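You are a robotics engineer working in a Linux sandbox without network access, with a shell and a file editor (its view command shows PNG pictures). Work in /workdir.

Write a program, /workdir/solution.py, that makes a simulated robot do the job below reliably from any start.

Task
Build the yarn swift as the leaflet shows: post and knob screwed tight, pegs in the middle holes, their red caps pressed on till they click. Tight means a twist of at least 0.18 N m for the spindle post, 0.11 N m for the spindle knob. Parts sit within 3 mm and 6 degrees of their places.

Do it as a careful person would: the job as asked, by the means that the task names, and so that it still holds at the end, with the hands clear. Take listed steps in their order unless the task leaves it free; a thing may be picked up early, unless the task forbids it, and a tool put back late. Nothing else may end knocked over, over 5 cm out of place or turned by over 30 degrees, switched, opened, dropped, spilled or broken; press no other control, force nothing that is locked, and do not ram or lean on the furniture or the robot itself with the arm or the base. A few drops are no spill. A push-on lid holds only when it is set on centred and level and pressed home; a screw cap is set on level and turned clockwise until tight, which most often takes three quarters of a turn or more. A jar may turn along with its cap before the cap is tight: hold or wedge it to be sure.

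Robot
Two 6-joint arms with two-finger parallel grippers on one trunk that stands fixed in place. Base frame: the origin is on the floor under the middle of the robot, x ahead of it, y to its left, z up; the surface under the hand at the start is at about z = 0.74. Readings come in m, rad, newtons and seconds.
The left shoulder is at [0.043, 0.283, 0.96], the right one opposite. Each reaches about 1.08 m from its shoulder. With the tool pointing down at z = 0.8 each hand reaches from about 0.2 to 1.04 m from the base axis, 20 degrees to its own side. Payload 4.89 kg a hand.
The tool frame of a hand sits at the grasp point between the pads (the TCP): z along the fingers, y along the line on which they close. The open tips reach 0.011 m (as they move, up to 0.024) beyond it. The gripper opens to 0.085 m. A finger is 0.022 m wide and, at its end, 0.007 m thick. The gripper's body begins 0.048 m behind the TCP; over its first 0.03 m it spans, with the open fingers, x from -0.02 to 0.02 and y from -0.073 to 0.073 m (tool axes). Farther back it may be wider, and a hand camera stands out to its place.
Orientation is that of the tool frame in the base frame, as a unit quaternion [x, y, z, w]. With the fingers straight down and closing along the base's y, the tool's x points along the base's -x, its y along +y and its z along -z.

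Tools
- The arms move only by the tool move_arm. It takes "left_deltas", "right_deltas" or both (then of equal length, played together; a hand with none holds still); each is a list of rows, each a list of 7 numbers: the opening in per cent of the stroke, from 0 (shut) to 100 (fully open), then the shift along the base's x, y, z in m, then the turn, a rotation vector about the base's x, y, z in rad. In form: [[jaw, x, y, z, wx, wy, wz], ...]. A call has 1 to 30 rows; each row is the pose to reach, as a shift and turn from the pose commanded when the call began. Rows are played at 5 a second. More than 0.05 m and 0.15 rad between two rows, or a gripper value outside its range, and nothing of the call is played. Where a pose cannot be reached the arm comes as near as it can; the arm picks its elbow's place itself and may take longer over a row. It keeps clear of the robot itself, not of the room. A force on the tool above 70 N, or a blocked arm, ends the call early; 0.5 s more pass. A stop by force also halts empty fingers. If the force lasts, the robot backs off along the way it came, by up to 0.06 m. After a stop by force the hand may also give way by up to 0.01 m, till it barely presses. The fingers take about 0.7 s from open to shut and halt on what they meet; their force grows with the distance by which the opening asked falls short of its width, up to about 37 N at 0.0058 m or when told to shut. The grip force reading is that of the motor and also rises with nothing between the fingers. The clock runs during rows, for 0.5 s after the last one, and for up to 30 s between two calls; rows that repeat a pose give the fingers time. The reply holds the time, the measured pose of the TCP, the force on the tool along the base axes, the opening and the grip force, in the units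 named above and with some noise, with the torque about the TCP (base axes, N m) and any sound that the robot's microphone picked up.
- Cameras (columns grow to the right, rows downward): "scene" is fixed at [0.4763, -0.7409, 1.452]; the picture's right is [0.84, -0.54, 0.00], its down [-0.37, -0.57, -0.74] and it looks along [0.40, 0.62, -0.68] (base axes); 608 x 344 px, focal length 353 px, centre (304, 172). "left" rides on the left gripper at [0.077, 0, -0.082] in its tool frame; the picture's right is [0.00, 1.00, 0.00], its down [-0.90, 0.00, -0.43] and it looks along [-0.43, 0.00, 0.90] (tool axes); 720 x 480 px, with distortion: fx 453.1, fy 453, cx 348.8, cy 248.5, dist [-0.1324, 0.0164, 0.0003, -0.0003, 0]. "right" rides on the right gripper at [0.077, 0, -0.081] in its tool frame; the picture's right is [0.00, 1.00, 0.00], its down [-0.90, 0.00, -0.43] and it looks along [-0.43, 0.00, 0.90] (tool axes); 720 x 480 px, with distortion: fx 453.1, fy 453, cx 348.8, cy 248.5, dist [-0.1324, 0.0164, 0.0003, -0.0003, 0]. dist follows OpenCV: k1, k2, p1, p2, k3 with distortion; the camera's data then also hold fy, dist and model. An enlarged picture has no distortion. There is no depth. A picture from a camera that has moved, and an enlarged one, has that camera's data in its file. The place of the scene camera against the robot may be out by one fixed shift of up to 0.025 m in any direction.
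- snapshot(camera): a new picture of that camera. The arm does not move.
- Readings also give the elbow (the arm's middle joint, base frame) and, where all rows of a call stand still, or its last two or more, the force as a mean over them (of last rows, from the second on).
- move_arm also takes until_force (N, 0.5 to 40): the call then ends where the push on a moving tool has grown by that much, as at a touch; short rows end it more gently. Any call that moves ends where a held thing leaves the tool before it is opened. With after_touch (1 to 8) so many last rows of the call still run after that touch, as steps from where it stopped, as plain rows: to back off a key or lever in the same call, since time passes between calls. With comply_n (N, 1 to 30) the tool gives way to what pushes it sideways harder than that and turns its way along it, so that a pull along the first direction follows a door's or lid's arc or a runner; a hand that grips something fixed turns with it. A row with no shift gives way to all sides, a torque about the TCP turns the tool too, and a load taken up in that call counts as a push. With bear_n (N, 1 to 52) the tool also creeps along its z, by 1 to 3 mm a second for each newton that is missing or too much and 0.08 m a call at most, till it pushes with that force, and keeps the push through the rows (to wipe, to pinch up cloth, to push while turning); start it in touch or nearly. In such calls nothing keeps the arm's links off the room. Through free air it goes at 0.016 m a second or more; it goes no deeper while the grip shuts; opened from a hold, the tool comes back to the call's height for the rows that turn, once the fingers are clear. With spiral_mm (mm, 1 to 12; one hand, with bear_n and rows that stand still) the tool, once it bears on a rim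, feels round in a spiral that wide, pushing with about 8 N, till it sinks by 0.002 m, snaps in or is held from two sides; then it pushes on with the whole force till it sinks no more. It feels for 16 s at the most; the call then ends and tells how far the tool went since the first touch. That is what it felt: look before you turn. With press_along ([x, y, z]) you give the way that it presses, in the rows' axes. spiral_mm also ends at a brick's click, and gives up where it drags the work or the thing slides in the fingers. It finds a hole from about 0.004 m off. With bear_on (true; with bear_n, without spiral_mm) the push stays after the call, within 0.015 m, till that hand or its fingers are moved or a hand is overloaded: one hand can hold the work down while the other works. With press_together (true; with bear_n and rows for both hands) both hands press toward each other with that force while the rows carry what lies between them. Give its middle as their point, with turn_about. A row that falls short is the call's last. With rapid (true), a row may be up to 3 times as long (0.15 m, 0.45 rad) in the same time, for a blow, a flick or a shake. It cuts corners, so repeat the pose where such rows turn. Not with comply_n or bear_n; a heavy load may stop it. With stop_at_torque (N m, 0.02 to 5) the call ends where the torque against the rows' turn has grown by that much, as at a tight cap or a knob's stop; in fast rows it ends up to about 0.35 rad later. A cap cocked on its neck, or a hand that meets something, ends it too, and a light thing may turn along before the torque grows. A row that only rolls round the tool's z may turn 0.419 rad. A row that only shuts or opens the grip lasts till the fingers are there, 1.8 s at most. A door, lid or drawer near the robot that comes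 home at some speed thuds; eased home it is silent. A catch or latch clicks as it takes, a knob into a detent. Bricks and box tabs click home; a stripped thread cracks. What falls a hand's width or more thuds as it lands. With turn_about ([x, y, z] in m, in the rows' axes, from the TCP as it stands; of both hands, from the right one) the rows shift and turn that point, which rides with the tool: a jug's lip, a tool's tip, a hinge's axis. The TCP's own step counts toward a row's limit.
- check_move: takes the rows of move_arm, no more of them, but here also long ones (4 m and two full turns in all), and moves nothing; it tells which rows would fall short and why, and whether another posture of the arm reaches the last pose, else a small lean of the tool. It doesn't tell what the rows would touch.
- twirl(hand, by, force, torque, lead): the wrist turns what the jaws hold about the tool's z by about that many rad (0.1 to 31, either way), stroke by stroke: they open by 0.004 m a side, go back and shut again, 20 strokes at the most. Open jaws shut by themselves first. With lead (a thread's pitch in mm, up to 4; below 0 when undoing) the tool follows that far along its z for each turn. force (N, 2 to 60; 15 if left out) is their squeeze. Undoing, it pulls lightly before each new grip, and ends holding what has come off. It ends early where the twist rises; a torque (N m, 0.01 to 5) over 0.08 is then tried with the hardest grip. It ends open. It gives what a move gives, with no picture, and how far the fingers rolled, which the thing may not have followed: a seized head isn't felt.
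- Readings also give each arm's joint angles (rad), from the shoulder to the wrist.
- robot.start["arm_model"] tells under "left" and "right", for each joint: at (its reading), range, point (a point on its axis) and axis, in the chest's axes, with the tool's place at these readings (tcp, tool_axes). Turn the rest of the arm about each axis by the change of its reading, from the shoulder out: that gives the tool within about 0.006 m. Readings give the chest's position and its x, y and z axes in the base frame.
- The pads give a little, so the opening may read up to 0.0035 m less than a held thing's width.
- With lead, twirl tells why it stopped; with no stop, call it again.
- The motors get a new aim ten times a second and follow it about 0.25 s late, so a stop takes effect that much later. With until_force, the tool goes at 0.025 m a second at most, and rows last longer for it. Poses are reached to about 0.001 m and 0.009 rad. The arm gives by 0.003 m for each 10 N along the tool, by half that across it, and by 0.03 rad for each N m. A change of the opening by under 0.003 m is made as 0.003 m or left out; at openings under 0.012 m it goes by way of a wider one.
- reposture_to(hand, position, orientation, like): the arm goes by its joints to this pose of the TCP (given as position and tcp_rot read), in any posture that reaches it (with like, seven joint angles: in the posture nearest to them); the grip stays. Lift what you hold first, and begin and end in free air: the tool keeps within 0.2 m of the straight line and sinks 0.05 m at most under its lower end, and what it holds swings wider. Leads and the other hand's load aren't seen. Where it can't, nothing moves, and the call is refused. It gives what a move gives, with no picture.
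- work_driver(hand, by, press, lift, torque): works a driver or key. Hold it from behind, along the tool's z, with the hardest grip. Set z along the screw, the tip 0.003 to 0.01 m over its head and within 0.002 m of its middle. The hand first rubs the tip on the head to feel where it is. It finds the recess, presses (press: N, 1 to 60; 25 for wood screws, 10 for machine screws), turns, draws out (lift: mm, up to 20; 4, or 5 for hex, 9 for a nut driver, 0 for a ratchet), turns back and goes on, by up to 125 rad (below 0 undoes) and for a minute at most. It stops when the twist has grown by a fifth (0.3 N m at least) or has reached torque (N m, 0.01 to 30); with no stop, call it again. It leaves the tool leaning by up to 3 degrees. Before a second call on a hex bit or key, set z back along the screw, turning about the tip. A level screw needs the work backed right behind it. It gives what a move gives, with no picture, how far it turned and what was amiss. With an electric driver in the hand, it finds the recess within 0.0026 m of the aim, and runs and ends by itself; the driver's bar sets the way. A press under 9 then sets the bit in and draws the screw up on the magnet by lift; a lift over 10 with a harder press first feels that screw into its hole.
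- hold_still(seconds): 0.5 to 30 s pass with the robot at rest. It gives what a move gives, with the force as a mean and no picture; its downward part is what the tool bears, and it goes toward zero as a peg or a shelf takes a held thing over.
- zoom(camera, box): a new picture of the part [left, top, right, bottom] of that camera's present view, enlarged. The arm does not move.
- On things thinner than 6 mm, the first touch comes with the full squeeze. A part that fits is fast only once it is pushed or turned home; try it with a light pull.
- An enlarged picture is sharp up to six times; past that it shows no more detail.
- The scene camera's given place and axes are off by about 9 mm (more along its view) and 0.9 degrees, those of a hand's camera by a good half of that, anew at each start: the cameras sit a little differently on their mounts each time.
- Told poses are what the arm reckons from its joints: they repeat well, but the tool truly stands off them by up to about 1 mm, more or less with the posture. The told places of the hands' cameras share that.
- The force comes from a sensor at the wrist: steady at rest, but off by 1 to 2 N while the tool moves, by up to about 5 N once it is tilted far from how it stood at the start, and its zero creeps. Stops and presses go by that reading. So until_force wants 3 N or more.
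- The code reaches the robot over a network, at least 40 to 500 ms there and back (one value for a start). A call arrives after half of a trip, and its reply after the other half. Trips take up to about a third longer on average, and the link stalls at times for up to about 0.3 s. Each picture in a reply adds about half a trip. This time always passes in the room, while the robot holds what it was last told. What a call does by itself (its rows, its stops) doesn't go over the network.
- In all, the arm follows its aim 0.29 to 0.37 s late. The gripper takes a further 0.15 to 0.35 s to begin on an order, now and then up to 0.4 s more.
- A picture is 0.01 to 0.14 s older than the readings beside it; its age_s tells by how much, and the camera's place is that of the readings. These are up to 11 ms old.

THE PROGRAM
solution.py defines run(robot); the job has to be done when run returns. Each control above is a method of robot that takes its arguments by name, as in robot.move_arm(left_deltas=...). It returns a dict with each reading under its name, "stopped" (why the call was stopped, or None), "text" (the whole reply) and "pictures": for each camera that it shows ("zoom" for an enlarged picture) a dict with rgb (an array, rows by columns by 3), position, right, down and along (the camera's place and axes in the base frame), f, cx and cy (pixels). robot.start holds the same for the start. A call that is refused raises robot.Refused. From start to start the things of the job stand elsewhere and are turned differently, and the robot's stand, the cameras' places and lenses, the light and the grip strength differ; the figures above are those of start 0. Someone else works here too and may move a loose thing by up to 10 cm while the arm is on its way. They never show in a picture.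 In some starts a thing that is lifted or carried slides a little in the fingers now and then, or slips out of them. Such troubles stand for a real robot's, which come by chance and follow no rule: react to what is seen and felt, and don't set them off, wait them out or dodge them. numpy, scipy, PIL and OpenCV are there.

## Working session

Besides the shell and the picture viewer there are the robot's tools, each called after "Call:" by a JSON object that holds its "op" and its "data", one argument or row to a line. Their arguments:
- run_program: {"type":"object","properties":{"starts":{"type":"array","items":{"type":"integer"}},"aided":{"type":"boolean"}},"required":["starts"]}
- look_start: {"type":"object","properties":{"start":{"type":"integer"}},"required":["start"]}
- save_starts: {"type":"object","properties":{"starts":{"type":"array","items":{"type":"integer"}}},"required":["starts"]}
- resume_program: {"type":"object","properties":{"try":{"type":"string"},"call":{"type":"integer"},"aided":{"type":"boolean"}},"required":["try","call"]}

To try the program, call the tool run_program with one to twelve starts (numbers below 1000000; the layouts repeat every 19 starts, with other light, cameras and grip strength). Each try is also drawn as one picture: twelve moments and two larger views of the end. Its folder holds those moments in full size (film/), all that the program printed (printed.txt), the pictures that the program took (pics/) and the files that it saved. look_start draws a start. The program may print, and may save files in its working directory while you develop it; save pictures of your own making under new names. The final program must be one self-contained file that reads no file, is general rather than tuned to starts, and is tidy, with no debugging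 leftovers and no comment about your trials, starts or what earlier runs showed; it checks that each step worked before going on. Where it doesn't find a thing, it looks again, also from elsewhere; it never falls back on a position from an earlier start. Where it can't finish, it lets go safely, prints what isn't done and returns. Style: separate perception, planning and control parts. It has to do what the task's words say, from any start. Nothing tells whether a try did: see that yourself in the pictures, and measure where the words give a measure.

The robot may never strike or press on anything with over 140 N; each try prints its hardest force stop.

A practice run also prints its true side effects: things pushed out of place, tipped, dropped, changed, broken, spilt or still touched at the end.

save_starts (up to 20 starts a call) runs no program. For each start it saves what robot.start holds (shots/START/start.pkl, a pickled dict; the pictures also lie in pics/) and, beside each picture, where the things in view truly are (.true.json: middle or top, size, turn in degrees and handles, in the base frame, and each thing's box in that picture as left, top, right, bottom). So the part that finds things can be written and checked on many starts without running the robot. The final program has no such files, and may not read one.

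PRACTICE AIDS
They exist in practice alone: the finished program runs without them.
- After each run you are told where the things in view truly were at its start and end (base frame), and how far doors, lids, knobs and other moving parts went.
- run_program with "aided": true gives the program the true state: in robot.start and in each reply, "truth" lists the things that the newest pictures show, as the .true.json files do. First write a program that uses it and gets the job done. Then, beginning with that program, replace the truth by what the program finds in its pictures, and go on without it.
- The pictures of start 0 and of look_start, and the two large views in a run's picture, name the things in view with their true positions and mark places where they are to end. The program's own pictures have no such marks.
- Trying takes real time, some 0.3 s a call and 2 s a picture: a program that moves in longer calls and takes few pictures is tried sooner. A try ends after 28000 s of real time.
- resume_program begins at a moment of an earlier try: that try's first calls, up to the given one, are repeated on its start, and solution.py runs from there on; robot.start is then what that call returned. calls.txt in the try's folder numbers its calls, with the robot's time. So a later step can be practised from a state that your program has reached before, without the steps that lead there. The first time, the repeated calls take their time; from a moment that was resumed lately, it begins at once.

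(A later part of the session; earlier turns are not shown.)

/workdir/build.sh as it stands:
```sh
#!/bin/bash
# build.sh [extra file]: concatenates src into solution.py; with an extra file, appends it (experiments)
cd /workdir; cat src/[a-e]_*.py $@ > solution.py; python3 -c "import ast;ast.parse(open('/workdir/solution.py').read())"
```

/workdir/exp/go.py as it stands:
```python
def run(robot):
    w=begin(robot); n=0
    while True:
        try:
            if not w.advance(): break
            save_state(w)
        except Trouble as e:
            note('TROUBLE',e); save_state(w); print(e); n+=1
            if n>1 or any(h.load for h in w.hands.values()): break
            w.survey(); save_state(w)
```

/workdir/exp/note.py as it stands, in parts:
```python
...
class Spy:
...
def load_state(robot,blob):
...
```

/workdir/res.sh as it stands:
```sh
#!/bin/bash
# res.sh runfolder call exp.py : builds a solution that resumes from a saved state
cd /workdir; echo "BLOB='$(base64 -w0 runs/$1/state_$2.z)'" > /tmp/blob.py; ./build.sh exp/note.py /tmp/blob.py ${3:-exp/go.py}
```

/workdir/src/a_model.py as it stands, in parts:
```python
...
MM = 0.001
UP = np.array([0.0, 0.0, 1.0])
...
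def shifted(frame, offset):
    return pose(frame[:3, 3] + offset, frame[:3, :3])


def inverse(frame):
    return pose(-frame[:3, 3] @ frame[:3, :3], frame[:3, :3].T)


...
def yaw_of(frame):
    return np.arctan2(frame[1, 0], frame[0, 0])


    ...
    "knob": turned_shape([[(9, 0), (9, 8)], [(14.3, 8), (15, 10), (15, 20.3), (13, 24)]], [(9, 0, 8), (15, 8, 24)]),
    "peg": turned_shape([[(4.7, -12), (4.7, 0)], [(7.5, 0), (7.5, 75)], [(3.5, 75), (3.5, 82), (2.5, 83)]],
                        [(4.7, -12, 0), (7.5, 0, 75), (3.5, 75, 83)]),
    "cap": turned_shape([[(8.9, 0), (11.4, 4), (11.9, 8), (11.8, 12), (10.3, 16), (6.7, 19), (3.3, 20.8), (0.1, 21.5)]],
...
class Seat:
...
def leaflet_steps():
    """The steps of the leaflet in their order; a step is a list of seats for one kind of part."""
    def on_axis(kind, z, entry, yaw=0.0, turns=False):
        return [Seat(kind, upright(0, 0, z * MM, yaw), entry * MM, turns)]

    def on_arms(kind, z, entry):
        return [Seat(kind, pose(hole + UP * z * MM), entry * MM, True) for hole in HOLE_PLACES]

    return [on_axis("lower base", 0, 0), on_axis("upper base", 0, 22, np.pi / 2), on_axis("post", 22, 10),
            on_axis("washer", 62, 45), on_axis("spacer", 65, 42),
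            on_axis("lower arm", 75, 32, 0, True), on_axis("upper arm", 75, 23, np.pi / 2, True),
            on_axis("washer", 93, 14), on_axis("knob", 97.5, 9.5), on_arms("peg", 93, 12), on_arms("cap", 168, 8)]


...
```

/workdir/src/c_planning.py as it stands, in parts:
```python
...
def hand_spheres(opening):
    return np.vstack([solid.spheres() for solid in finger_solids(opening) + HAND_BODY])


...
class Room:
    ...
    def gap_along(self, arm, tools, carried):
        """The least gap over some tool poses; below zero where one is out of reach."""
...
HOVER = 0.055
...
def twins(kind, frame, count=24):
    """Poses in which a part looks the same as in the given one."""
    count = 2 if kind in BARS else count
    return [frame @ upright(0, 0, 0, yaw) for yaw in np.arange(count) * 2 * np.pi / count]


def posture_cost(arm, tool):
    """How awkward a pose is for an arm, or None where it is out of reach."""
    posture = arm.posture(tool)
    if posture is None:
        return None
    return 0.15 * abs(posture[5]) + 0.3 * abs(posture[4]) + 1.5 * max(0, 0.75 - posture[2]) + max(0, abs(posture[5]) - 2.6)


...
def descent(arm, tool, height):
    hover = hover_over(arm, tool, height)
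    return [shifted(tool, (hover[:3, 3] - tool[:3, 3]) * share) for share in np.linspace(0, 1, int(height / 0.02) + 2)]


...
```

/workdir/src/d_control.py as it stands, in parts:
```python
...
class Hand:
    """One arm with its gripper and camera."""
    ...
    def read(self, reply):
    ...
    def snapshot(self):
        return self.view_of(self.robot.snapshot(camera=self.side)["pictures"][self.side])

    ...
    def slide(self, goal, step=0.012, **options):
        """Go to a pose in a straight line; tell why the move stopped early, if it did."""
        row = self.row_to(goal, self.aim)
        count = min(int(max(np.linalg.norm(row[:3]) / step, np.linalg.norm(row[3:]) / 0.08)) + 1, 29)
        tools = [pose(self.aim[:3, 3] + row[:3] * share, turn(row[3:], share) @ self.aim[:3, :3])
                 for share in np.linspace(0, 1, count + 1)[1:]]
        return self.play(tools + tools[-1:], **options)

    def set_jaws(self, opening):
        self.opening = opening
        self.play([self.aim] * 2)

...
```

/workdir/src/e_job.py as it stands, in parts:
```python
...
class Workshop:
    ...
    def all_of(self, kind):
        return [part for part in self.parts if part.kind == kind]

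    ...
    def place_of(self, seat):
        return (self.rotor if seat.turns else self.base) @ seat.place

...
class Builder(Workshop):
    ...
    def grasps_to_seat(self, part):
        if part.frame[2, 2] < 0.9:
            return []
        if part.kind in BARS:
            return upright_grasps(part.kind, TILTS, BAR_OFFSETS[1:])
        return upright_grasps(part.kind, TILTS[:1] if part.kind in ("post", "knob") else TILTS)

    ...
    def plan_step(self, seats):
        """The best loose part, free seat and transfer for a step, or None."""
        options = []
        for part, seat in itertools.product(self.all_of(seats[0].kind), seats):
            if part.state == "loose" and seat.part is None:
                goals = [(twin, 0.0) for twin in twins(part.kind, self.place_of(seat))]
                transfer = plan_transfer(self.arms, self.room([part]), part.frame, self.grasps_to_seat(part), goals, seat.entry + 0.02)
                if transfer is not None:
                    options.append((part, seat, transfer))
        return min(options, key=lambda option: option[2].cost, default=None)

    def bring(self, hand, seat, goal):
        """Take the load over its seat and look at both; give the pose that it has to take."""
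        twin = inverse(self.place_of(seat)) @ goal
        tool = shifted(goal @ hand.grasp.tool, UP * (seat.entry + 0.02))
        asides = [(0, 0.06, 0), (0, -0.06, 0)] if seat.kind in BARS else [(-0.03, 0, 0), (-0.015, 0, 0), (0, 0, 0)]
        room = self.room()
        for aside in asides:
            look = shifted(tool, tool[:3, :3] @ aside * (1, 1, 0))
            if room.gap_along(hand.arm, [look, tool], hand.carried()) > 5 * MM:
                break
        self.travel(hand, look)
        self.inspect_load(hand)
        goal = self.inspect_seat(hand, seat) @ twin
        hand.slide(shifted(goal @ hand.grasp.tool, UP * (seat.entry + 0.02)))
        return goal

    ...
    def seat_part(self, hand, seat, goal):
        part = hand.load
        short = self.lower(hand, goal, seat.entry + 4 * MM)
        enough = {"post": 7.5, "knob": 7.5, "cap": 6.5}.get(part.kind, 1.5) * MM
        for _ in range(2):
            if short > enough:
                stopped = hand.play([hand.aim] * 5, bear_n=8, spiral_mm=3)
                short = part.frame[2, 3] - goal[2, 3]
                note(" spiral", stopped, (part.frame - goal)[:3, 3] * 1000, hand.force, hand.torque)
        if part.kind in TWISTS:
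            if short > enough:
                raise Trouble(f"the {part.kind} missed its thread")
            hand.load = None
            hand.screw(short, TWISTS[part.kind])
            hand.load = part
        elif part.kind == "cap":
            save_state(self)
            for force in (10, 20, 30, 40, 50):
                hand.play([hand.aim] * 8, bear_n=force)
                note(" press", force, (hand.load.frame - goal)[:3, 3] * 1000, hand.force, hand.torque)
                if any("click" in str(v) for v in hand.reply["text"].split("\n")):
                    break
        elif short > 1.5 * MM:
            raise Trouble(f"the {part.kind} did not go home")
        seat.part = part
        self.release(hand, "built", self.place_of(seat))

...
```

```bash
cd /workdir && ls runs/024_start0 && cat runs/024_start0/log.txt | cut -c1-220 | tail -120; cat dev/dbg.py dev/last.py
```

```text
calls.txt
film
film.png
log.txt
pics
printed.txt
solution.py
state_245.z
state_262.z
state_283.z
state_305.z
state_323.z
228 pick washer left 0.0 0.89 [0.8  0.26 0.76] [-0.04  0.86  1.31  0.    0.   -0.04]
230 inspect washer [0.25 0.21 0.  ] 0.968 94
232  down None [-0.01  0.06  0.16]
233  closed 28.1 [ 0.   0.  -0.2]
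235 in hand washer [ 0.05 -0.17 -0.05  0.18 17.26 -0.01] 0.941 68
235    firm [-0.08 -0.16  0.    0.   -0.   -0.  ] 0.926
238 in hand washer [-0.82 -0.54  0.01  1.87 11.24 -0.02] 0.941 68
238    firm [-0.84 -0.53  0.    0.    0.   -0.  ] 0.941
239 swift False [ 0.11 -1.4   0.  ] 0.077 0.778 549
240 seat washer [0.05 0.12 0.  ] 0.912 205
242  above [-0.    0.19 49.5 ]
243  lowered True [ 0.1  -0.11  0.5 ] [0.  0.  0.2] [-0.03  0.01  0.01]
245 STATE
245 pick spacer left 0.3 0.647 [0.95 0.25 0.74] [-0.05  1.17  0.75  0.15  0.01 -0.05]
247 inspect spacer [ 0.28 -0.29  0.  ] 1.0 103
249  down None [-0.07  0.26 -0.33]
250  closed 35.3 [0.3 0.1 0.1]
252 in hand spacer [ -0.61  -0.42   0.29   0.17 -31.5   -0.02] 1.0 67
255 in hand spacer [-0.38 -0.12  0.25 -1.3  -0.99  0.15] 1.0 67
255    firm [-0.19 -0.12  0.   -0.    0.    0.23] 1.0
256 swift False [-0.29  0.34  0.  ] 0.001 0.802 577
257 seat spacer [-0.22  0.34  0.  ] 0.92 137
259  above [ 0.14 -0.07 46.09]
260  lowered True [ 0.44 -0.37  0.19] [ 0.8 -0.4  0.2] [0.03 0.11 0.01]
262 STATE
262 pick lower arm left 0.456 0.664 [0.82 0.45 0.74] [0.21 0.96 1.13 0.   0.   0.06]
265 inspect lower arm [ 0.98 -0.53  0.  ] 0.736 326
267  down None [ 0.38 -0.3  -0.43]
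268  closed 32.0 [ 0.7  0.2 -0.6]
271 in hand lower arm [ 0.31 -0.49 -1.24  2.21  4.43  0.38] 0.955 201
271    firm [-0.21 -0.51 -0.   -0.   -2.09 -0.31] 0.956
275 in hand lower arm [ 0.77  0.24 -1.27  1.75  4.23  0.47] 0.96 201
275    firm [ 0.22  0.24  0.    0.   -2.95  1.23] 0.936
276 swift False [-0.25  0.26  0.  ] 0.017 0.632 408
277 seat lower arm [ 0.62 -0.15  0.  ] 0.744 125
279  above [ 0.58  0.46 35.63]
280  lowered True [ 0.58 -0.54 22.13] [ 0.4 -0.4  0.1] [0.03 0.09 0.01]
281   EXTRA {'the left tool went since the first touch': [-0.0025, 0.0024, -0.0224]}
281  spiral stopped in row 5 (left hand): it sank and bears again, or is held from two sides; the commanded pose is now the measured one [-2.11  2.05 -0.1 ] [0.1 0.3 0.6] [0.02 0.02 0.  ]
283 STATE
283 pick upper arm right 0.456 1.117 [ 0.92 -0.45  0.74] [-0.19  1.24  0.56  0.    0.    0.03]
288 inspect upper arm [0.09 0.72 0.  ] 0.887 256
290  down None [0.18 0.39 0.37]
291  closed 32.0 [-0.9  0.6  0.4]
294 in hand upper arm [ 0.56 -0.17 -1.58 -0.01 -5.42  0.44] 1.0 127
298 in hand upper arm [-0.36  0.16  0.3   0.05 -1.5  -0.67] 1.0 128
298    firm [-0.21  0.17  0.    0.   -0.28 -0.65] 1.0
299 swift False [-1.68  2.19  0.  ] -0.003 0.593 241
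299 swift True [-0.09  0.48  0.  ] -0.003 0.957 304
300 seat upper arm [ 0.2  -0.32  0.  ] 0.798 89
302  above [-0.29  0.15 26.71]
303  lowered True [0.67 0.36 0.98] [-0.7  0.7  1.5] [-0.12 -0.09  0.02]
305 STATE
305 TROUBLE no way to move the washer
305 STATE
323 swift False [-0.07 -0.07  0.  ] 0.004 0.607 779
323 swift True [ 0.52 -0.64  0.  ] -0.001 0.761 2051
323   check knob [ 0.13 -0.03  0.  ] 0.843 261
323   check washer [ 0.1  -0.09  0.  ] 0.794 247
323   check peg [0.01 0.14 0.  ] 0.875 383
323   check cap [0.28 0.11 0.  ] 0.782 174
323   check peg [0.08 0.28 0.  ] 0.792 375
323   check cap [0.03 0.13 0.  ] 0.787 183
323   check peg [0.17 0.2  0.  ] 0.859 284
323   check cap [0.07 0.35 0.  ] 0.797 187
323   check peg [-0.18  0.12  0.  ] 0.886 289
323   check cap [ 0.5  -1.35  0.  ] 0.886 70
323 survey []
323 STATE
323 TROUBLE no way to move the washer
323 STATE
import sys,glob,pickle,os; sys.path[:0]=['/workdir','/workdir/dev']
from tools import load_pic,montage
for _f in sorted(glob.glob('/workdir/src/[a-e]_*.py')): exec(compile(open(_f).read(),_f,'exec'))
np.set_printoptions(suppress=True,precision=2,linewidth=200)
def overlay(v,members,frame,obs=(),col=(0,0,255),im=None):
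    im=v.rgb.copy() if im is None else im
    _,px,n=visible_edges(v,members,frame,obs)
    for p in px: cv2.circle(im,(int(round(p[0]*16)),int(round(p[1]*16))),20,col,-1,cv2.LINE_AA,4)
    return im
import sys,glob; sys.path[:0]=['/workdir']
from tools import *
f=sorted(glob.glob(f'/workdir/runs/{sys.argv[1]}/pics/*.png')); a=int(sys.argv[2]); b=int(sys.argv[3]) if len(sys.argv)>3 else 0
f=f[len(f)-a:len(f)-b]; print([x.split('/')[-1] for x in f])
montage(f,min(4,len(f)),'/tmp/a.png',float(sys.argv[4]) if len(sys.argv)>4 else 0.5)
```

```bash
cd /workdir && cat > dev/st.py <<'EOF'
# offline: load a saved state with a stub robot
exec(open('/workdir/dev/dbg.py').read())
exec(open('/workdir/exp/note.py').read())
def note(*a): print(*a)
class Stub:
    Refused=Exception
    def __init__(s):
        s.start=pickle.load(open('/workdir/shots/0/start.pkl','rb'))
def state(run,call):
    return load_state(Stub(),base64.b64encode(open(f'/workdir/runs/{run}/state_{call}.z','rb').read()))
EOF
ls shots | head -30; cat > /tmp/t.py <<'EOF'
exec(open('/workdir/dev/st.py').read())
w=state('024_start0',305)
for p in w.parts: print(p.kind,p.state,None if p.frame is None else (p.frame[:3,3],yaw_of(p.frame)))
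part=[p for p in w.all_of('washer') if p.state=='loose'][0]
room=w.room([part])
for g in w.grasps_to_seat(part)[::6]:
    arm=w.arms[0]
    t=part.frame@g.tool
    pc=posture_cost(arm,t)
    if pc is not None: print(g.cost,g.opening,pc,room.gap_along(arm,descent(arm,t,HOVER),hand_spheres(round(g.opening,3))))
EOF
python3 /tmp/t.py
```

```text
0
1
10
11
12
13
14
15
16
17
18
2
3
4
5
6
7
8
9
lower base built (array([ 0.71, -0.1 ,  0.74]), np.float64(-2.2683594837300385))
upper base built (array([ 0.71, -0.1 ,  0.74]), np.float64(-0.6975631569351423))
lower arm built (array([ 0.71, -0.1 ,  0.81]), np.float64(-2.2691214713279946))
upper arm built (array([ 0.71, -0.1 ,  0.81]), np.float64(-0.6983251445330986))
post built (array([ 0.71, -0.1 ,  0.76]), np.float64(-2.2683594837300385))
spacer built (array([ 0.71, -0.1 ,  0.8 ]), np.float64(-2.2683594837300385))
knob loose (array([0.99, 0.03, 0.74]), np.float64(1.0315366373642083e-05))
rack fixed (array([ 0.83, -0.34,  0.74]), np.float64(-0.0016546708475225342))
holder fixed (array([0.83, 0.26, 0.74]), np.float64(0.0))
washer loose (array([0.86, 0.26, 0.76]), np.float64(0.0))
washer built (array([ 0.71, -0.1 ,  0.8 ]), np.float64(-2.2683594837300385))
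peg loose (array([ 0.76, -0.34,  0.76]), np.float64(-0.0016546708475225342))
cap loose (array([ 0.95, -0.14,  0.74]), np.float64(2.963055563813862e-05))
peg loose (array([ 0.81, -0.34,  0.76]), np.float64(-0.0016546708475225342))
cap loose (array([ 0.79, -0.26,  0.74]), np.float64(1.6365452765168063e-05))
peg loose (array([ 0.86, -0.34,  0.76]), np.float64(-0.0016546708475225342))
cap loose (array([ 0.72, -0.23,  0.74]), np.float64(1.7844434025395577e-05))
peg loose (array([ 0.91, -0.34,  0.76]), np.float64(-0.0016546708475225342))
cap loose (array([0.69, 0.06, 0.74]), np.float64(0.26179938779914946))
0.0 0.044 0.005246872925129055 0.010663535795938298
0.0 0.044 0.24086632194436353 0.009425890407441576
0.0 0.044 0.23037257609410547 0.009425890407441576
0.3 0.037 0.005246872925129055 0.008698266827451409
0.3 0.037 0.24086632194436353 0.008570334851886078
0.3 0.037 0.23037257609410547 0.008570334851886078
0.3 0.044 0.007087192374874341 0.01064491793302503
0.3 0.044 0.29282248500375196 0.009404822810807682
0.3 0.044 0.2824350243533119 0.009404822810807682
0.6 0.037 0.007087192374874341 0.008686974978351315
0.6 0.037 0.29282248500375196 0.008558874221906824
0.6 0.037 0.2824350243533119 0.008558874221906824
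0.3 0.044 0.006454027624329889 0.010644917933025423
0.3 0.044 0.27879735623873125 0.009404822810807682
0.3 0.044 0.26811591034186927 0.009404822810807682
0.6 0.037 0.006454027624329889 0.008686974978351752
0.6 0.037 0.27879735623873125 0.008558874221906824
0.6 0.037 0.26811591034186927 0.008558874221906824
0.6 0.044 0.008943412797907719 0.010589536826069413
0.6 0.044 0.3447382769291146 0.009342093153706047
0.6 0.044 0.3346610668245742 0.00934209315370627
0.8999999999999999 0.037 0.008943412797907719 0.008653355649546989
0.8999999999999999 0.037 0.3447382769291146 0.008524749713009653
0.8999999999999999 0.037 0.3346610668245742 0.008524749713009875
0.6 0.044 0.3438109507378375 0.01058953682606919
0.6 0.044 0.3162592054249285 0.00934209315370627
0.6 0.044 0.30501684365936094 0.009342093153706047
0.8999999999999999 0.037 0.3438109507378375 0.00865335564954676
0.8999999999999999 0.037 0.3162592054249285 0.008524749713009875
0.8999999999999999 0.037 0.30501684365936094 0.008524749713009653
```

View /workdir/runs/024_start0/film.png

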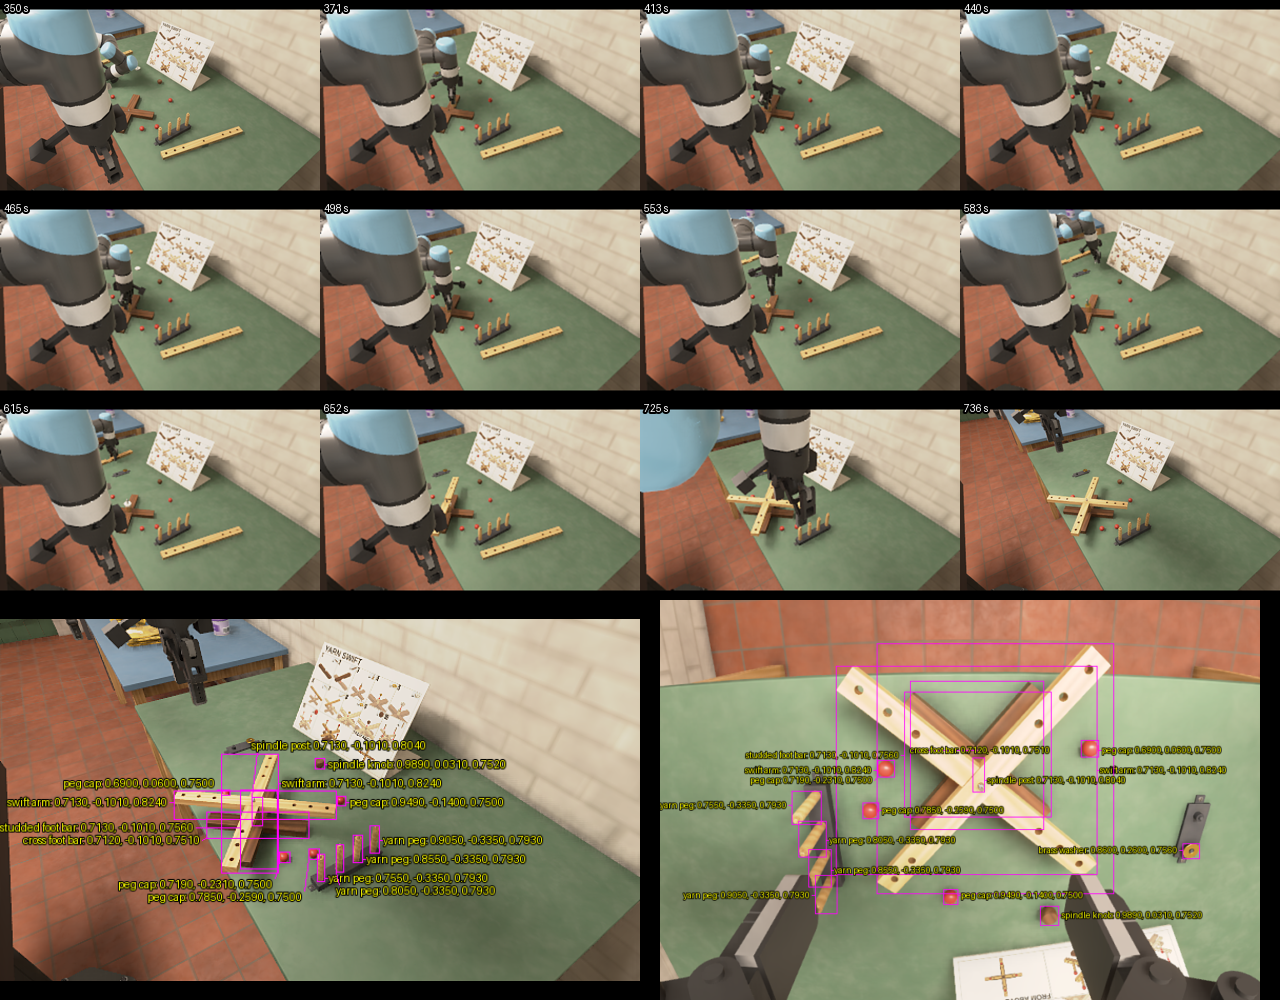

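```bash
cd /workdir && python3 - <<'EOF'
import re
s=open('src/a_model.py').read()
s=s.replace("[(4.7, -12), (4.7, 0)]","[(4.7, -17), (4.7, 0)]").replace("[(4.7, -12, 0), (7.5, 0, 75)","[(4.7, -17, 0), (7.5, 0, 75)").replace('on_arms("peg", 93, 12)','on_arms("peg", 93, 17)')
open('src/a_model.py','w').write(s)
s=open('src/e_job.py').read()
s=s.replace("""                goals = [(twin, 0.0) for twin in twins(part.kind, self.place_of(seat))]
""","""                lift = 4.5 * MM if part.kind == "washer" else 0
                goals = [(twin, 0.0) for twin in twins(part.kind, shifted(self.place_of(seat), UP * lift))]
""")
s=s.replace("""        twin = inverse(self.place_of(seat)) @ goal
""","""        twin = inverse(self.place_of(seat)) @ goal
        twin[:3, 3] = 0
        goal = self.place_of(seat) @ twin
""")
s=s.replace("""{"post": 7.5, "knob": 7.5, "cap": 6.5}""","""{"post": 7.5, "knob": 7.5, "cap": 6.5, "washer": 3}""").replace("elif short > 1.5 * MM:","elif short > enough:")
open('src/e_job.py','w').write(s)
EOF
./res.sh 024_start0 305
```

```text
(no output)
```

Call:
{"op": "resume_program", "data": {
  "try": "024_start0",
  "call": 305,
  "aided": true
}}

```text
start 0: the program ran to its end; ended at 1052 s after 161 calls; force stops 0; side effects: sw peg1 on the floor; sw peg0 is still touched; picture: runs/025_start0/film.png
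truly, at the start (base frame, m): 
truly, at the end (base frame, m): studded foot bar middle [0.713, -0.099, 0.756], turned 48.0 degrees; cross foot bar middle [0.713, -0.099, 0.751], turned 139.0 degrees; swift arm middle [0.712, -0.099, 0.824], turned -105.0 degrees; swift arm middle [0.713, -0.099, 0.824], turned -15.0 degrees; brass washer middle [0.713, -0.099, 0.834], turned -95.0 degrees; yarn peg middle [0.831, 0.015, 0.904], turned -70.0 degrees; yarn peg middle [0.288, 0.065, 0.008], turned -114.0 degrees; yarn peg middle [0.739, -0.555, 0.748], turned 103.0 degrees; yarn peg middle [0.94, -0.174, 0.748], turned -63.0 degrees; spindle post middle [0.713, -0.099, 0.804], turned 129.0 degrees; spindle knob middle [0.713, -0.099, 0.849], turned 46.0 degrees; peg cap middle [0.69, 0.06, 0.75], turned -82.0 degrees; peg cap middle [0.719, -0.231, 0.75], turned -120.0 degrees; peg cap middle [0.785, -0.259, 0.75], turned -125.0 degrees; peg cap middle [0.949, -0.14, 0.75], turned 122.0 degrees; leaflet middle [1.163, 0.086, 0.873], turned -81.0 degrees
the seat of the peg is not where it was
```

```bash
cd /workdir && cat runs/025_start0/log.txt | cut -c1-220 | tail -120; ls runs/025_start0/pics | tail -40 | tr '\n' ' '
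```

```text
305 pick washer left 0.0 0.936 [0.86 0.26 0.76] [-0.03  0.99  1.04  0.    0.   -0.03]
308 inspect washer [0.31 0.1  0.  ] 0.989 94
310  down None [ 0.09 -0.3  -0.09]
311  closed 28.1 [ 0.   0.1 -0.6]
313 in hand washer [-0.33 -0.75  0.27  1.43  2.89 -0.  ] 0.941 68
313    firm [-0.16 -0.75  0.   -0.   -0.    0.  ] 0.941
316 in hand washer [ 0.06  0.3   0.1   2.32 12.15 -0.02] 0.971 68
316    firm [ 0.1   0.32 -0.    0.   -0.    0.  ] 0.956
317 swift False [ 0.21 -1.19  0.  ] -0.014 0.644 205
317 swift True [0.37 0.19 0.  ] -0.001 0.809 409
318 seat washer [-0.82  0.7   0.  ] 0.875 48
320  above [-0.64 -0.01 17.85]
321  lowered True [ 0.56 -0.51  1.75] [ 0.2  0.3 -0.3] [-0.05  0.    0.02]
323 STATE
323 pick knob left 1.2 1.815 [0.99 0.03 0.74] [-0.22  1.31  0.65  0.58 -0.17  0.25]
325 inspect knob [ 0.05 -0.62  0.  ] 0.991 108
327  down None [ 0.43  0.14 -0.47]
328  closed 29.9 [ 1.5 -1.2  0.8]
330 in hand knob [-0.96 -0.35  0.47 -0.25 -1.56  0.17] 1.0 82
330    firm [-0.67 -0.33  0.    0.    0.    1.02] 1.0
332 in hand knob [-0.12 -0.5   0.45  0.65 -3.79 -0.44] 0.976 82
332    firm [ 0.16 -0.49  0.   -0.   -0.   -0.05] 0.964
333  above [0.58 0.28 5.8 ]
334  lowered True [0.38 0.18 0.2 ] [ 1.4 -1.1  0.9] [0.12 0.21 0.03]
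336 STATE
336 pick knob left 0.0 0.208 [0.87 0.15 0.74] [-0.16  1.1   0.84  0.    0.    0.1 ]
338 inspect knob [-0.38  0.42  0.  ] 0.947 94
340  down None [ 0.4  -0.   -0.58]
341  closed 29.9 [-0.4  0.2 -0.2]
343 in hand knob [-0.05 -0.65 -0.23 -0.72  4.1   0.  ] 1.0 54
343    firm [-0.28 -0.66 -0.   -0.   -0.    0.  ] 1.0
346 in hand knob [ 0.26  0.2  -0.48  0.18  4.33  0.  ] 1.0 53
346    firm [-0.15  0.19  0.    0.    0.    0.  ] 1.0
347 swift False [-0.47  0.    0.  ] -0.001 0.555 283
347 swift True [0.06 0.05 0.  ] 0.0 0.648 415
348 seat knob [-0.04  0.23  0.  ] 0.911 45
350  above [ 0.31 -0.18 13.3 ]
351  lowered True [ 0.11 -0.08  5.6 ] [ 0.3 -0.4  0.2] [0.03 0.03 0.01]
352  stroke False 0.457 [ 0.   0.2 -0.5] [-3.4  2.4  7.1] [0.08 0.01 0.03]
358  stroke False 1.348 [ 0.1 -0.1 -1.2] [-1.4  1.2  6.4] [0.02 0.08 0.02]
364  stroke False 2.237 [ 0.1 -0.1 -1.8] [-2.   1.7  9.1] [0.02 0.02 0.04]
370  stroke False 3.127 [-0.1 -0.2 -3.3] [-1.2  0.7  6.8] [0.07 0.04 0.03]
376  stroke False 4.019 [ 0.  -0.1 -4. ] [-1.5  0.6  7. ] [0.09 0.02 0.02]
382  stroke False 4.91 [-0.2  0.1 -4.6] [-1.5  1.1  8.6] [0.06 0.05 0.04]
388  stroke False 5.8 [ 0.  -0.1 -5.6] [-0.9  1.4  7.1] [-0.02  0.05  0.03]
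394  stroke True 5.945 [ 0.7  0.2 -6.1] [0.3 0.2 0.5] [-0.05 -0.02 -0.08]
400  tighten stopped in row 5 (left hand): the torque grew by the amount asked; the commanded pose is now the measured one 0.214 5.979 [ 0.3  0.1 -6.2] [ 0.3  0.6 -0.1] [-0.09 -0.09 -0.1 ]
402 STATE
402 pick peg right 0.0 0.014 [ 0.91 -0.34  0.76] [-0.06  1.03  0.84  0.    0.   -0.06]
406 inspect peg [0.09 0.71 0.  ] 0.995 192
408  down None [ 0.36  0.46 -0.5 ]
409  closed 14.8 [-0.3  0.3  0.6]
411 in hand peg [ 0.58 -0.14 -0.09 -1.47  2.86  0.01] 0.85 100
411    firm [ 0.34 -0.21  0.   -0.    0.    0.07] 0.84
413 in hand peg [-0.02 -0.42  0.3   0.37  5.97 -0.  ] 0.84 100
413    firm [-0.06 -0.4  -0.    0.    0.   -0.01] 0.81
414 swift False [1.22 0.21 0.  ] 0.012 0.595 84
414 swift True [-0.78 -0.04  0.  ] 0.001 0.981 262
415 seat peg [0.22 0.09 0.05] 1.0 59
417  above [-0.16  0.55 21.15]
418  lowered False [-0.06  0.25 -3.35] [-0.2  0.7  0.8] [-0.13 -0.02  0.01]
420 STATE
420 pick peg right 0.0 0.016 [ 0.86 -0.34  0.76] [-0.06  0.9   1.1   0.    0.   -0.06]
422 inspect peg [-0.22  0.56  0.  ] 0.984 192
424  down None [-0.53  0.32  0.3 ]
425  closed 14.8 [0.  0.3 0.2]
427 in hand peg [ 0.51 -0.19 -0.73 -2.16 -2.48 -0.01] 0.89 100
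427    firm [ 0.03 -0.34  0.   -0.    0.    0.  ] 0.86
429 in hand peg [ 0.19  0.15  0.18 -6.81  7.78  0.05] 0.833 102
429    firm [-0.15 -0.22 -0.    0.   -0.    0.  ] 0.737
430 swift False [-0.93  0.15  0.  ] -0.01 0.702 289
430 swift True [ 0.61 -0.11  0.  ] -0.002 0.881 479
431 seat peg [-0.1   0.    0.87] 1.0 60
433  above [ 0.18 -0.2  21.53]
434  lowered False [-0.12  0.4  -2.87] [-0.4  0.5  0.1] [-0.09  0.    0.02]
436 STATE
436 pick peg right 0.0 0.025 [ 0.81 -0.34  0.76] [-0.07  0.78  1.32  0.    0.   -0.06]
438 inspect peg [-0.2   0.49  0.  ] 0.984 192
440  down None [0.04 0.31 0.1 ]
441  closed 14.8 [0.3 0.8 0.6]
443 in hand peg [ 0.3  -0.22 -0.02 -2.82  4.59  0.01] 0.861 101
443    firm [ 0.14 -0.32 -0.    0.    0.   -0.07] 0.83
446 in hand peg [ 0.25 -0.1   0.1  -0.66  4.83  0.  ] 0.851 101
446    firm [ 0.16 -0.12 -0.   -0.   -0.   -0.01] 0.871
447 swift False [-0.15  0.29  0.  ] -0.0 0.689 367
447 swift True [ 0.21 -0.7   0.  ] -0.003 0.886 342
448 seat peg [-0.01  0.12  1.05] 1.0 63
450  above [-0.24 -0.26 20.75]
451  lowered False [-0.14  0.14 -2.95] [-0.4  0.5  0.5] [-0.05 -0.02  0.01]
453   EXTRA {'heard': 'thud, thud, thud, thud'}
453 STATE
453 pick peg right 0.0 0.075 [ 0.76 -0.34  0.76] [-0.07  0.68  1.51  0.    0.   -0.07]
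456 inspect peg [-0.06  0.43  0.  ] 0.974 192
458  down None [-0.09 -0.32  0.3 ]
459  closed 14.8 [-0.3  0.3  0.1]
461 in hand peg [ 0.4  -0.43  0.06 -2.49  9.53  0.02] 0.871 101
461    firm [-0.17 -0.58  0.    0.    0.    0.  ] 0.796
464 in hand peg [ 0.52  0.67  0.1  -2.28  8.66  0.02] 0.842 101
464    firm [ 0.18  0.56  0.   -0.    0.    0.  ] 0.851
465 swift False [1.19 2.38 0.  ] -0.015 0.431 72
465 swift True [1.02 0.24 0.  ] -0.001 0.034 208
466 seat peg [-3.  -0.5  0. ] 0.0 65
466 TROUBLE the seat of the peg is not where it was
466 STATE
462_zoom.json 462_zoom.png 467_zoom.json 467_zoom.png 470_zoom.json 470_zoom.png 471_right.json 471_right.png 472_zoom.json 472_zoom.png 479_zoom.json 479_zoom.png 484_zoom.json 484_zoom.png 486_zoom.json 486_zoom.png 487_right.json 487_right.png 488_zoom.json 488_zoom.png 496_zoom.json 496_zoom.png 501_zoom.json 501_zoom.png 504_zoom.json 504_zoom.png 505_right.json 505_right.png 506_zoom.json 506_zoom.png 514_zoom.json 514_zoom.png 519_zoom.json 519_zoom.png 523_zoom.json 523_zoom.png 524_right.json 524_right.png 525_zoom.json 525_zoom.png 
```

View /workdir/runs/025_start0/film.png

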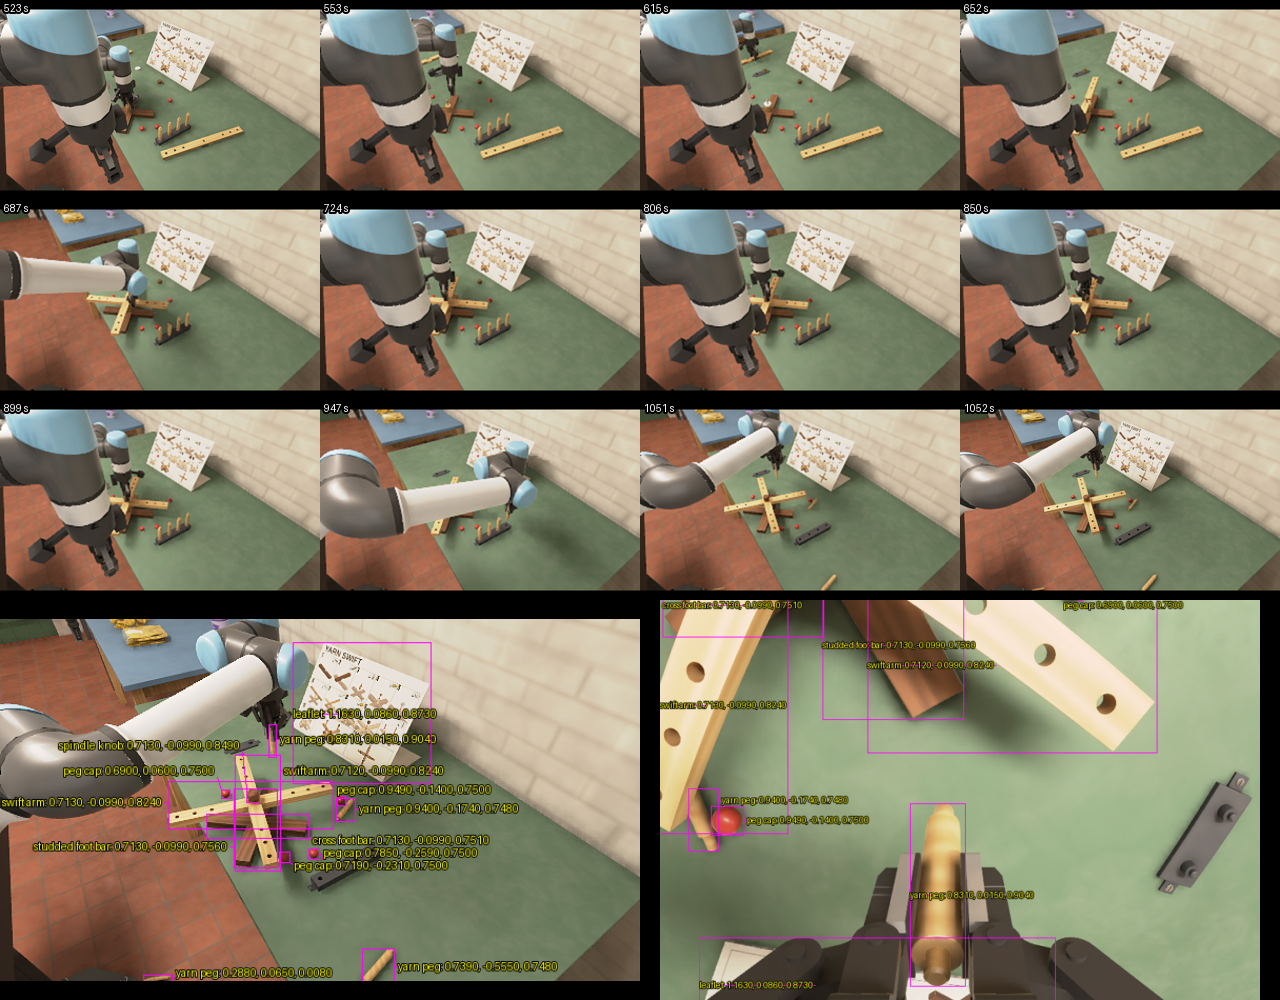

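```bash
cd /workdir && python3 dev/last.py 025_start0 20 0 0.45; tail -70 runs/025_start0/calls.txt | cut -c1-200 | head -62
```

```text
['462_zoom.png', '467_zoom.png', '470_zoom.png', '471_right.png', '472_zoom.png', '479_zoom.png', '484_zoom.png', '486_zoom.png', '487_right.png', '488_zoom.png', '496_zoom.png', '501_zoom.png', '504_zoom.png', '505_right.png', '506_zoom.png', '514_zoom.png', '519_zoom.png', '523_zoom.png', '524_right.png', '525_zoom.png']
397 917.0 s move_arm
398 918.3 s move_arm
399 920.6 s move_arm
400 923.1 s move_arm
401 924.8 s move_arm
402 926.9 s move_arm
403 932.1 s move_arm
404 933.8 s move_arm
405 938.3 s move_arm
406 938.5 s zoom
407 940.4 s move_arm
408 942.9 s move_arm
409 944.7 s move_arm
410 946.8 s move_arm
411 947.0 s zoom
412 951.5 s move_arm
413 951.8 s zoom
414 952.2 s snapshot
415 952.7 s zoom
416 954.7 s move_arm
417 956.1 s move_arm
418 959.8 s move_arm
419 961.4 s move_arm
420 963.5 s move_arm
421 967.6 s move_arm
422 967.8 s zoom
423 969.7 s move_arm
424 972.1 s move_arm
425 974.0 s move_arm
426 976.0 s move_arm
427 976.3 s zoom
428 980.8 s move_arm
429 981.0 s zoom
430 981.4 s snapshot
431 982.0 s zoom
432 983.9 s move_arm
433 985.4 s move_arm
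434 989.0 s move_arm
435 990.7 s move_arm
436 992.7 s move_arm
437 997.1 s move_arm
438 997.4 s zoom
439 999.2 s move_arm
440 1001.7 s move_arm
441 1003.5 s move_arm
442 1005.6 s move_arm
443 1005.9 s zoom
444 1011.1 s move_arm
445 1015.2 s move_arm
446 1015.5 s zoom
447 1015.9 s snapshot
448 1016.5 s zoom
449 1018.4 s move_arm
450 1019.8 s move_arm
451 1023.5 s move_arm
452 1025.2 s move_arm
453 1027.2 s move_arm
454 1032.2 s move_arm
455 1033.2 s move_arm
456 1033.5 s zoom
457 1035.3 s move_arm
458 1037.8 s move_arm
```

View /tmp/a.png

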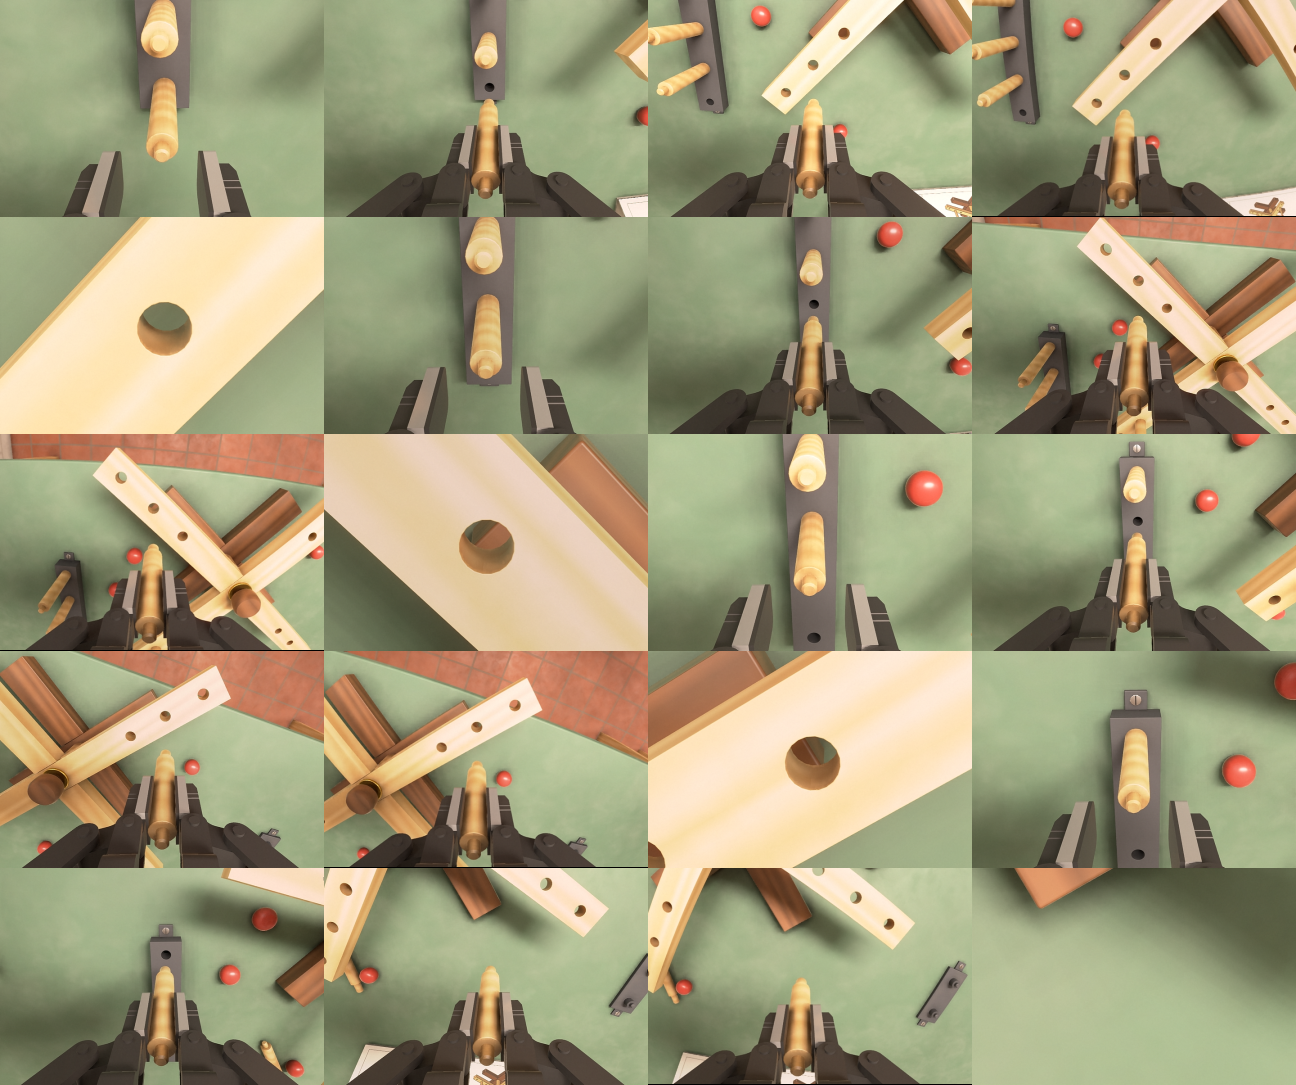

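```bash
cd /workdir && cat > exp/e12.py <<'EOF'
def run(robot):
    robot=Spy(robot); robot.start.setdefault('pictures',{})
    for s in ('left','right'): robot.start['pictures'].setdefault(s,None)
    h=Hand(robot,'right'); h.opening=0.007
    def shot():
        robot.zoom(camera='scene',box=[100,110,300,260]); robot.snapshot(camera='right')
    shot()
    h.set_jaws(0.024); note(h.force,h.torque,h.width); shot()
    for k in range(4):
        h.slide(shifted(h.aim,UP*0.014)); note(h.force,h.torque); shot()
EOF
./build.sh exp/note.py exp/e12.py
```

```text
(no output)
```

Call:
{"op": "resume_program", "data": {
  "try": "025_start0",
  "call": 451,
  "aided": true
}}

```text
start 0: the program ran to its end; ended at 1035 s after 17 calls; force stops 0; side effects: none; picture: runs/026_start0/film.png
truly, at the start (base frame, m): 
truly, at the end (base frame, m): studded foot bar middle [0.714, -0.101, 0.756], turned 49.0 degrees; cross foot bar middle [0.714, -0.101, 0.751], turned 140.0 degrees; swift arm middle [0.713, -0.1, 0.824], turned -106.0 degrees; swift arm middle [0.713, -0.1, 0.824], turned -15.0 degrees; brass washer middle [0.713, -0.1, 0.834], turned -91.0 degrees; yarn peg middle [0.755, -0.335, 0.793], turned -90.0 degrees; yarn peg middle [0.638, 0.044, 0.748], turned 93.0 degrees; yarn peg middle [0.894, -0.121, 0.748], turned -125.0 degrees; yarn peg middle [0.848, -0.136, 0.867], turned -60.0 degrees; spindle knob middle [0.714, -0.101, 0.849], turned 47.0 degrees; peg cap middle [0.69, 0.062, 0.75], turned -84.0 degrees; peg cap middle [0.719, -0.231, 0.75], turned -120.0 degrees; peg cap middle [0.785, -0.259, 0.75], turned -125.0 degrees; peg cap middle [0.951, -0.139, 0.75], turned 121.0 degrees
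```

```bash
cd /workdir && cat runs/026_start0/log.txt; python3 dev/last.py 026_start0 12 0 0.5
```

```text
3 [-0.4  0.6  0.3] [-0.07 -0.02  0.01] 0.024
6 [ 0.4  0.5 -0.2] [-0.09  0.09  0.02]
9 [-0.2 -0.2 -0.5] [ 0.01  0.02 -0.01]
12 [-0.4  0.3 -0.9] [-0.04 -0.04 -0.01]
15 [-0.3  0.7 -0.5] [-0.12  0.01 -0.01]
['512_zoom.png', '513_right.png', '515_zoom.png', '516_right.png', '518_zoom.png', '519_right.png', '521_zoom.png', '522_right.png', '524_zoom.png', '525_right.png', '527_zoom.png', '528_right.png']
```

View /tmp/a.png

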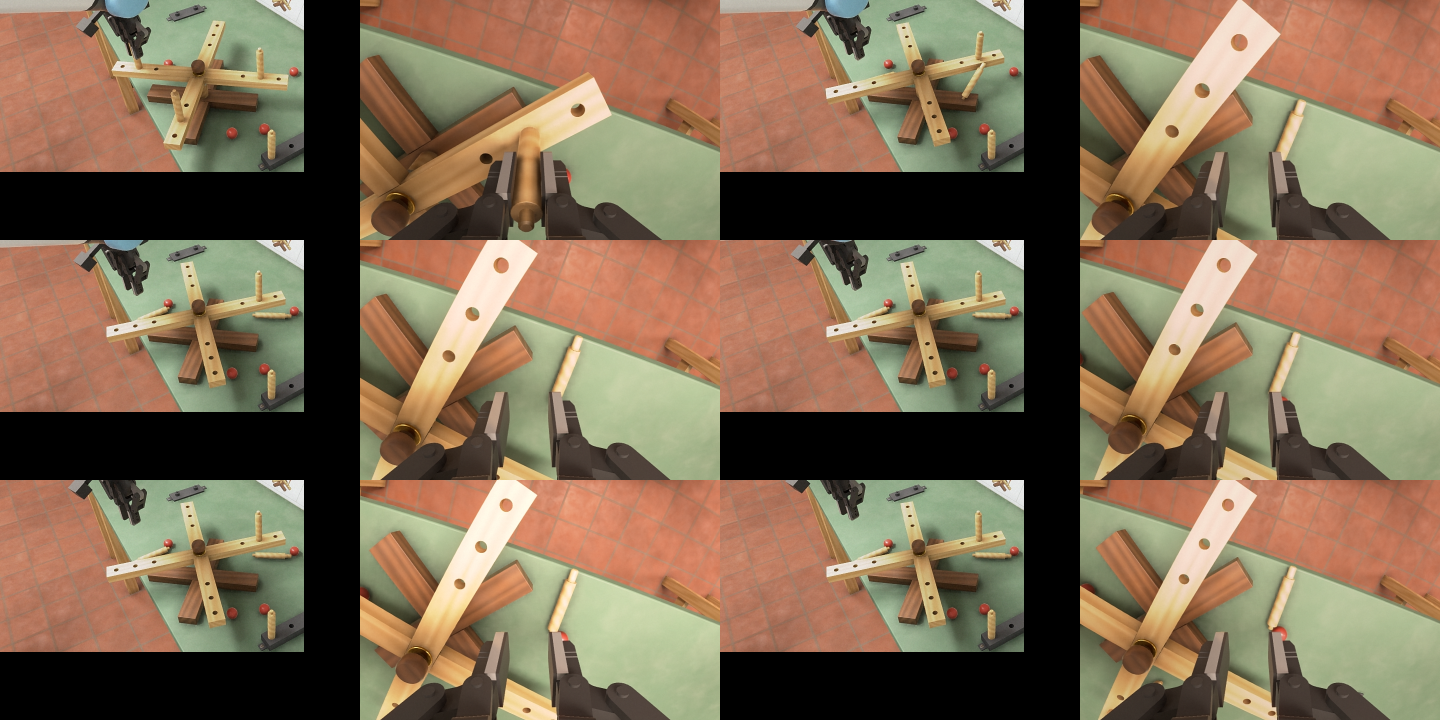

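```bash
cd /workdir && cat > exp/e12.py <<'EOF'
def run(robot):
    robot=Spy(robot); robot.start.setdefault('pictures',{})
    for s in ('left','right'): robot.start['pictures'].setdefault(s,None)
    h=Hand(robot,'right'); h.opening=0.007
    def shot():
        robot.zoom(camera='scene',box=[100,110,300,260]); robot.snapshot(camera='right')
    h.slide(shifted(h.aim,UP*0.0035)); note(h.force,h.torque)
    shot()
    h.set_jaws(0.024); note(h.force,h.torque,h.width); shot()
    for k in range(2):
        h.slide(shifted(h.aim,UP*0.028)); note(h.force,h.torque); shot()
    robot.hold_still(seconds=20); shot()
EOF
./build.sh exp/note.py exp/e12.py
```

```text
(no output)
```

Call:
{"op": "resume_program", "data": {
  "try": "025_start0",
  "call": 451,
  "aided": true
}}

```text
start 0: the program ran to its end; ended at 1054 s after 15 calls; force stops 0; side effects: none; picture: runs/027_start0/film.png
truly, at the start (base frame, m): 
truly, at the end (base frame, m): studded foot bar middle [0.712, -0.101, 0.756], turned 49.0 degrees; cross foot bar middle [0.712, -0.101, 0.751], turned 140.0 degrees; swift arm middle [0.713, -0.101, 0.824], turned -130.0 degrees; swift arm middle [0.713, -0.101, 0.824], turned -40.0 degrees; brass washer middle [0.712, -0.101, 0.834], turned -116.0 degrees; yarn peg middle [0.755, -0.335, 0.793], turned -90.0 degrees; yarn peg middle [0.606, -0.011, 0.867], turned -70.0 degrees; yarn peg middle [0.622, -0.207, 0.866], turned -86.0 degrees; yarn peg middle [0.82, -0.191, 0.865], turned -85.0 degrees; spindle post middle [0.712, -0.101, 0.804], turned 129.0 degrees; spindle knob middle [0.712, -0.101, 0.849], turned 47.0 degrees; peg cap middle [0.69, 0.06, 0.75], turned -82.0 degrees; peg cap middle [0.719, -0.231,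 0.75], turned -120.0 degrees; peg cap middle [0.785, -0.259, 0.75], turned -125.0 degrees; peg cap middle [0.949, -0.14, 0.75], turned 122.0 degrees
```

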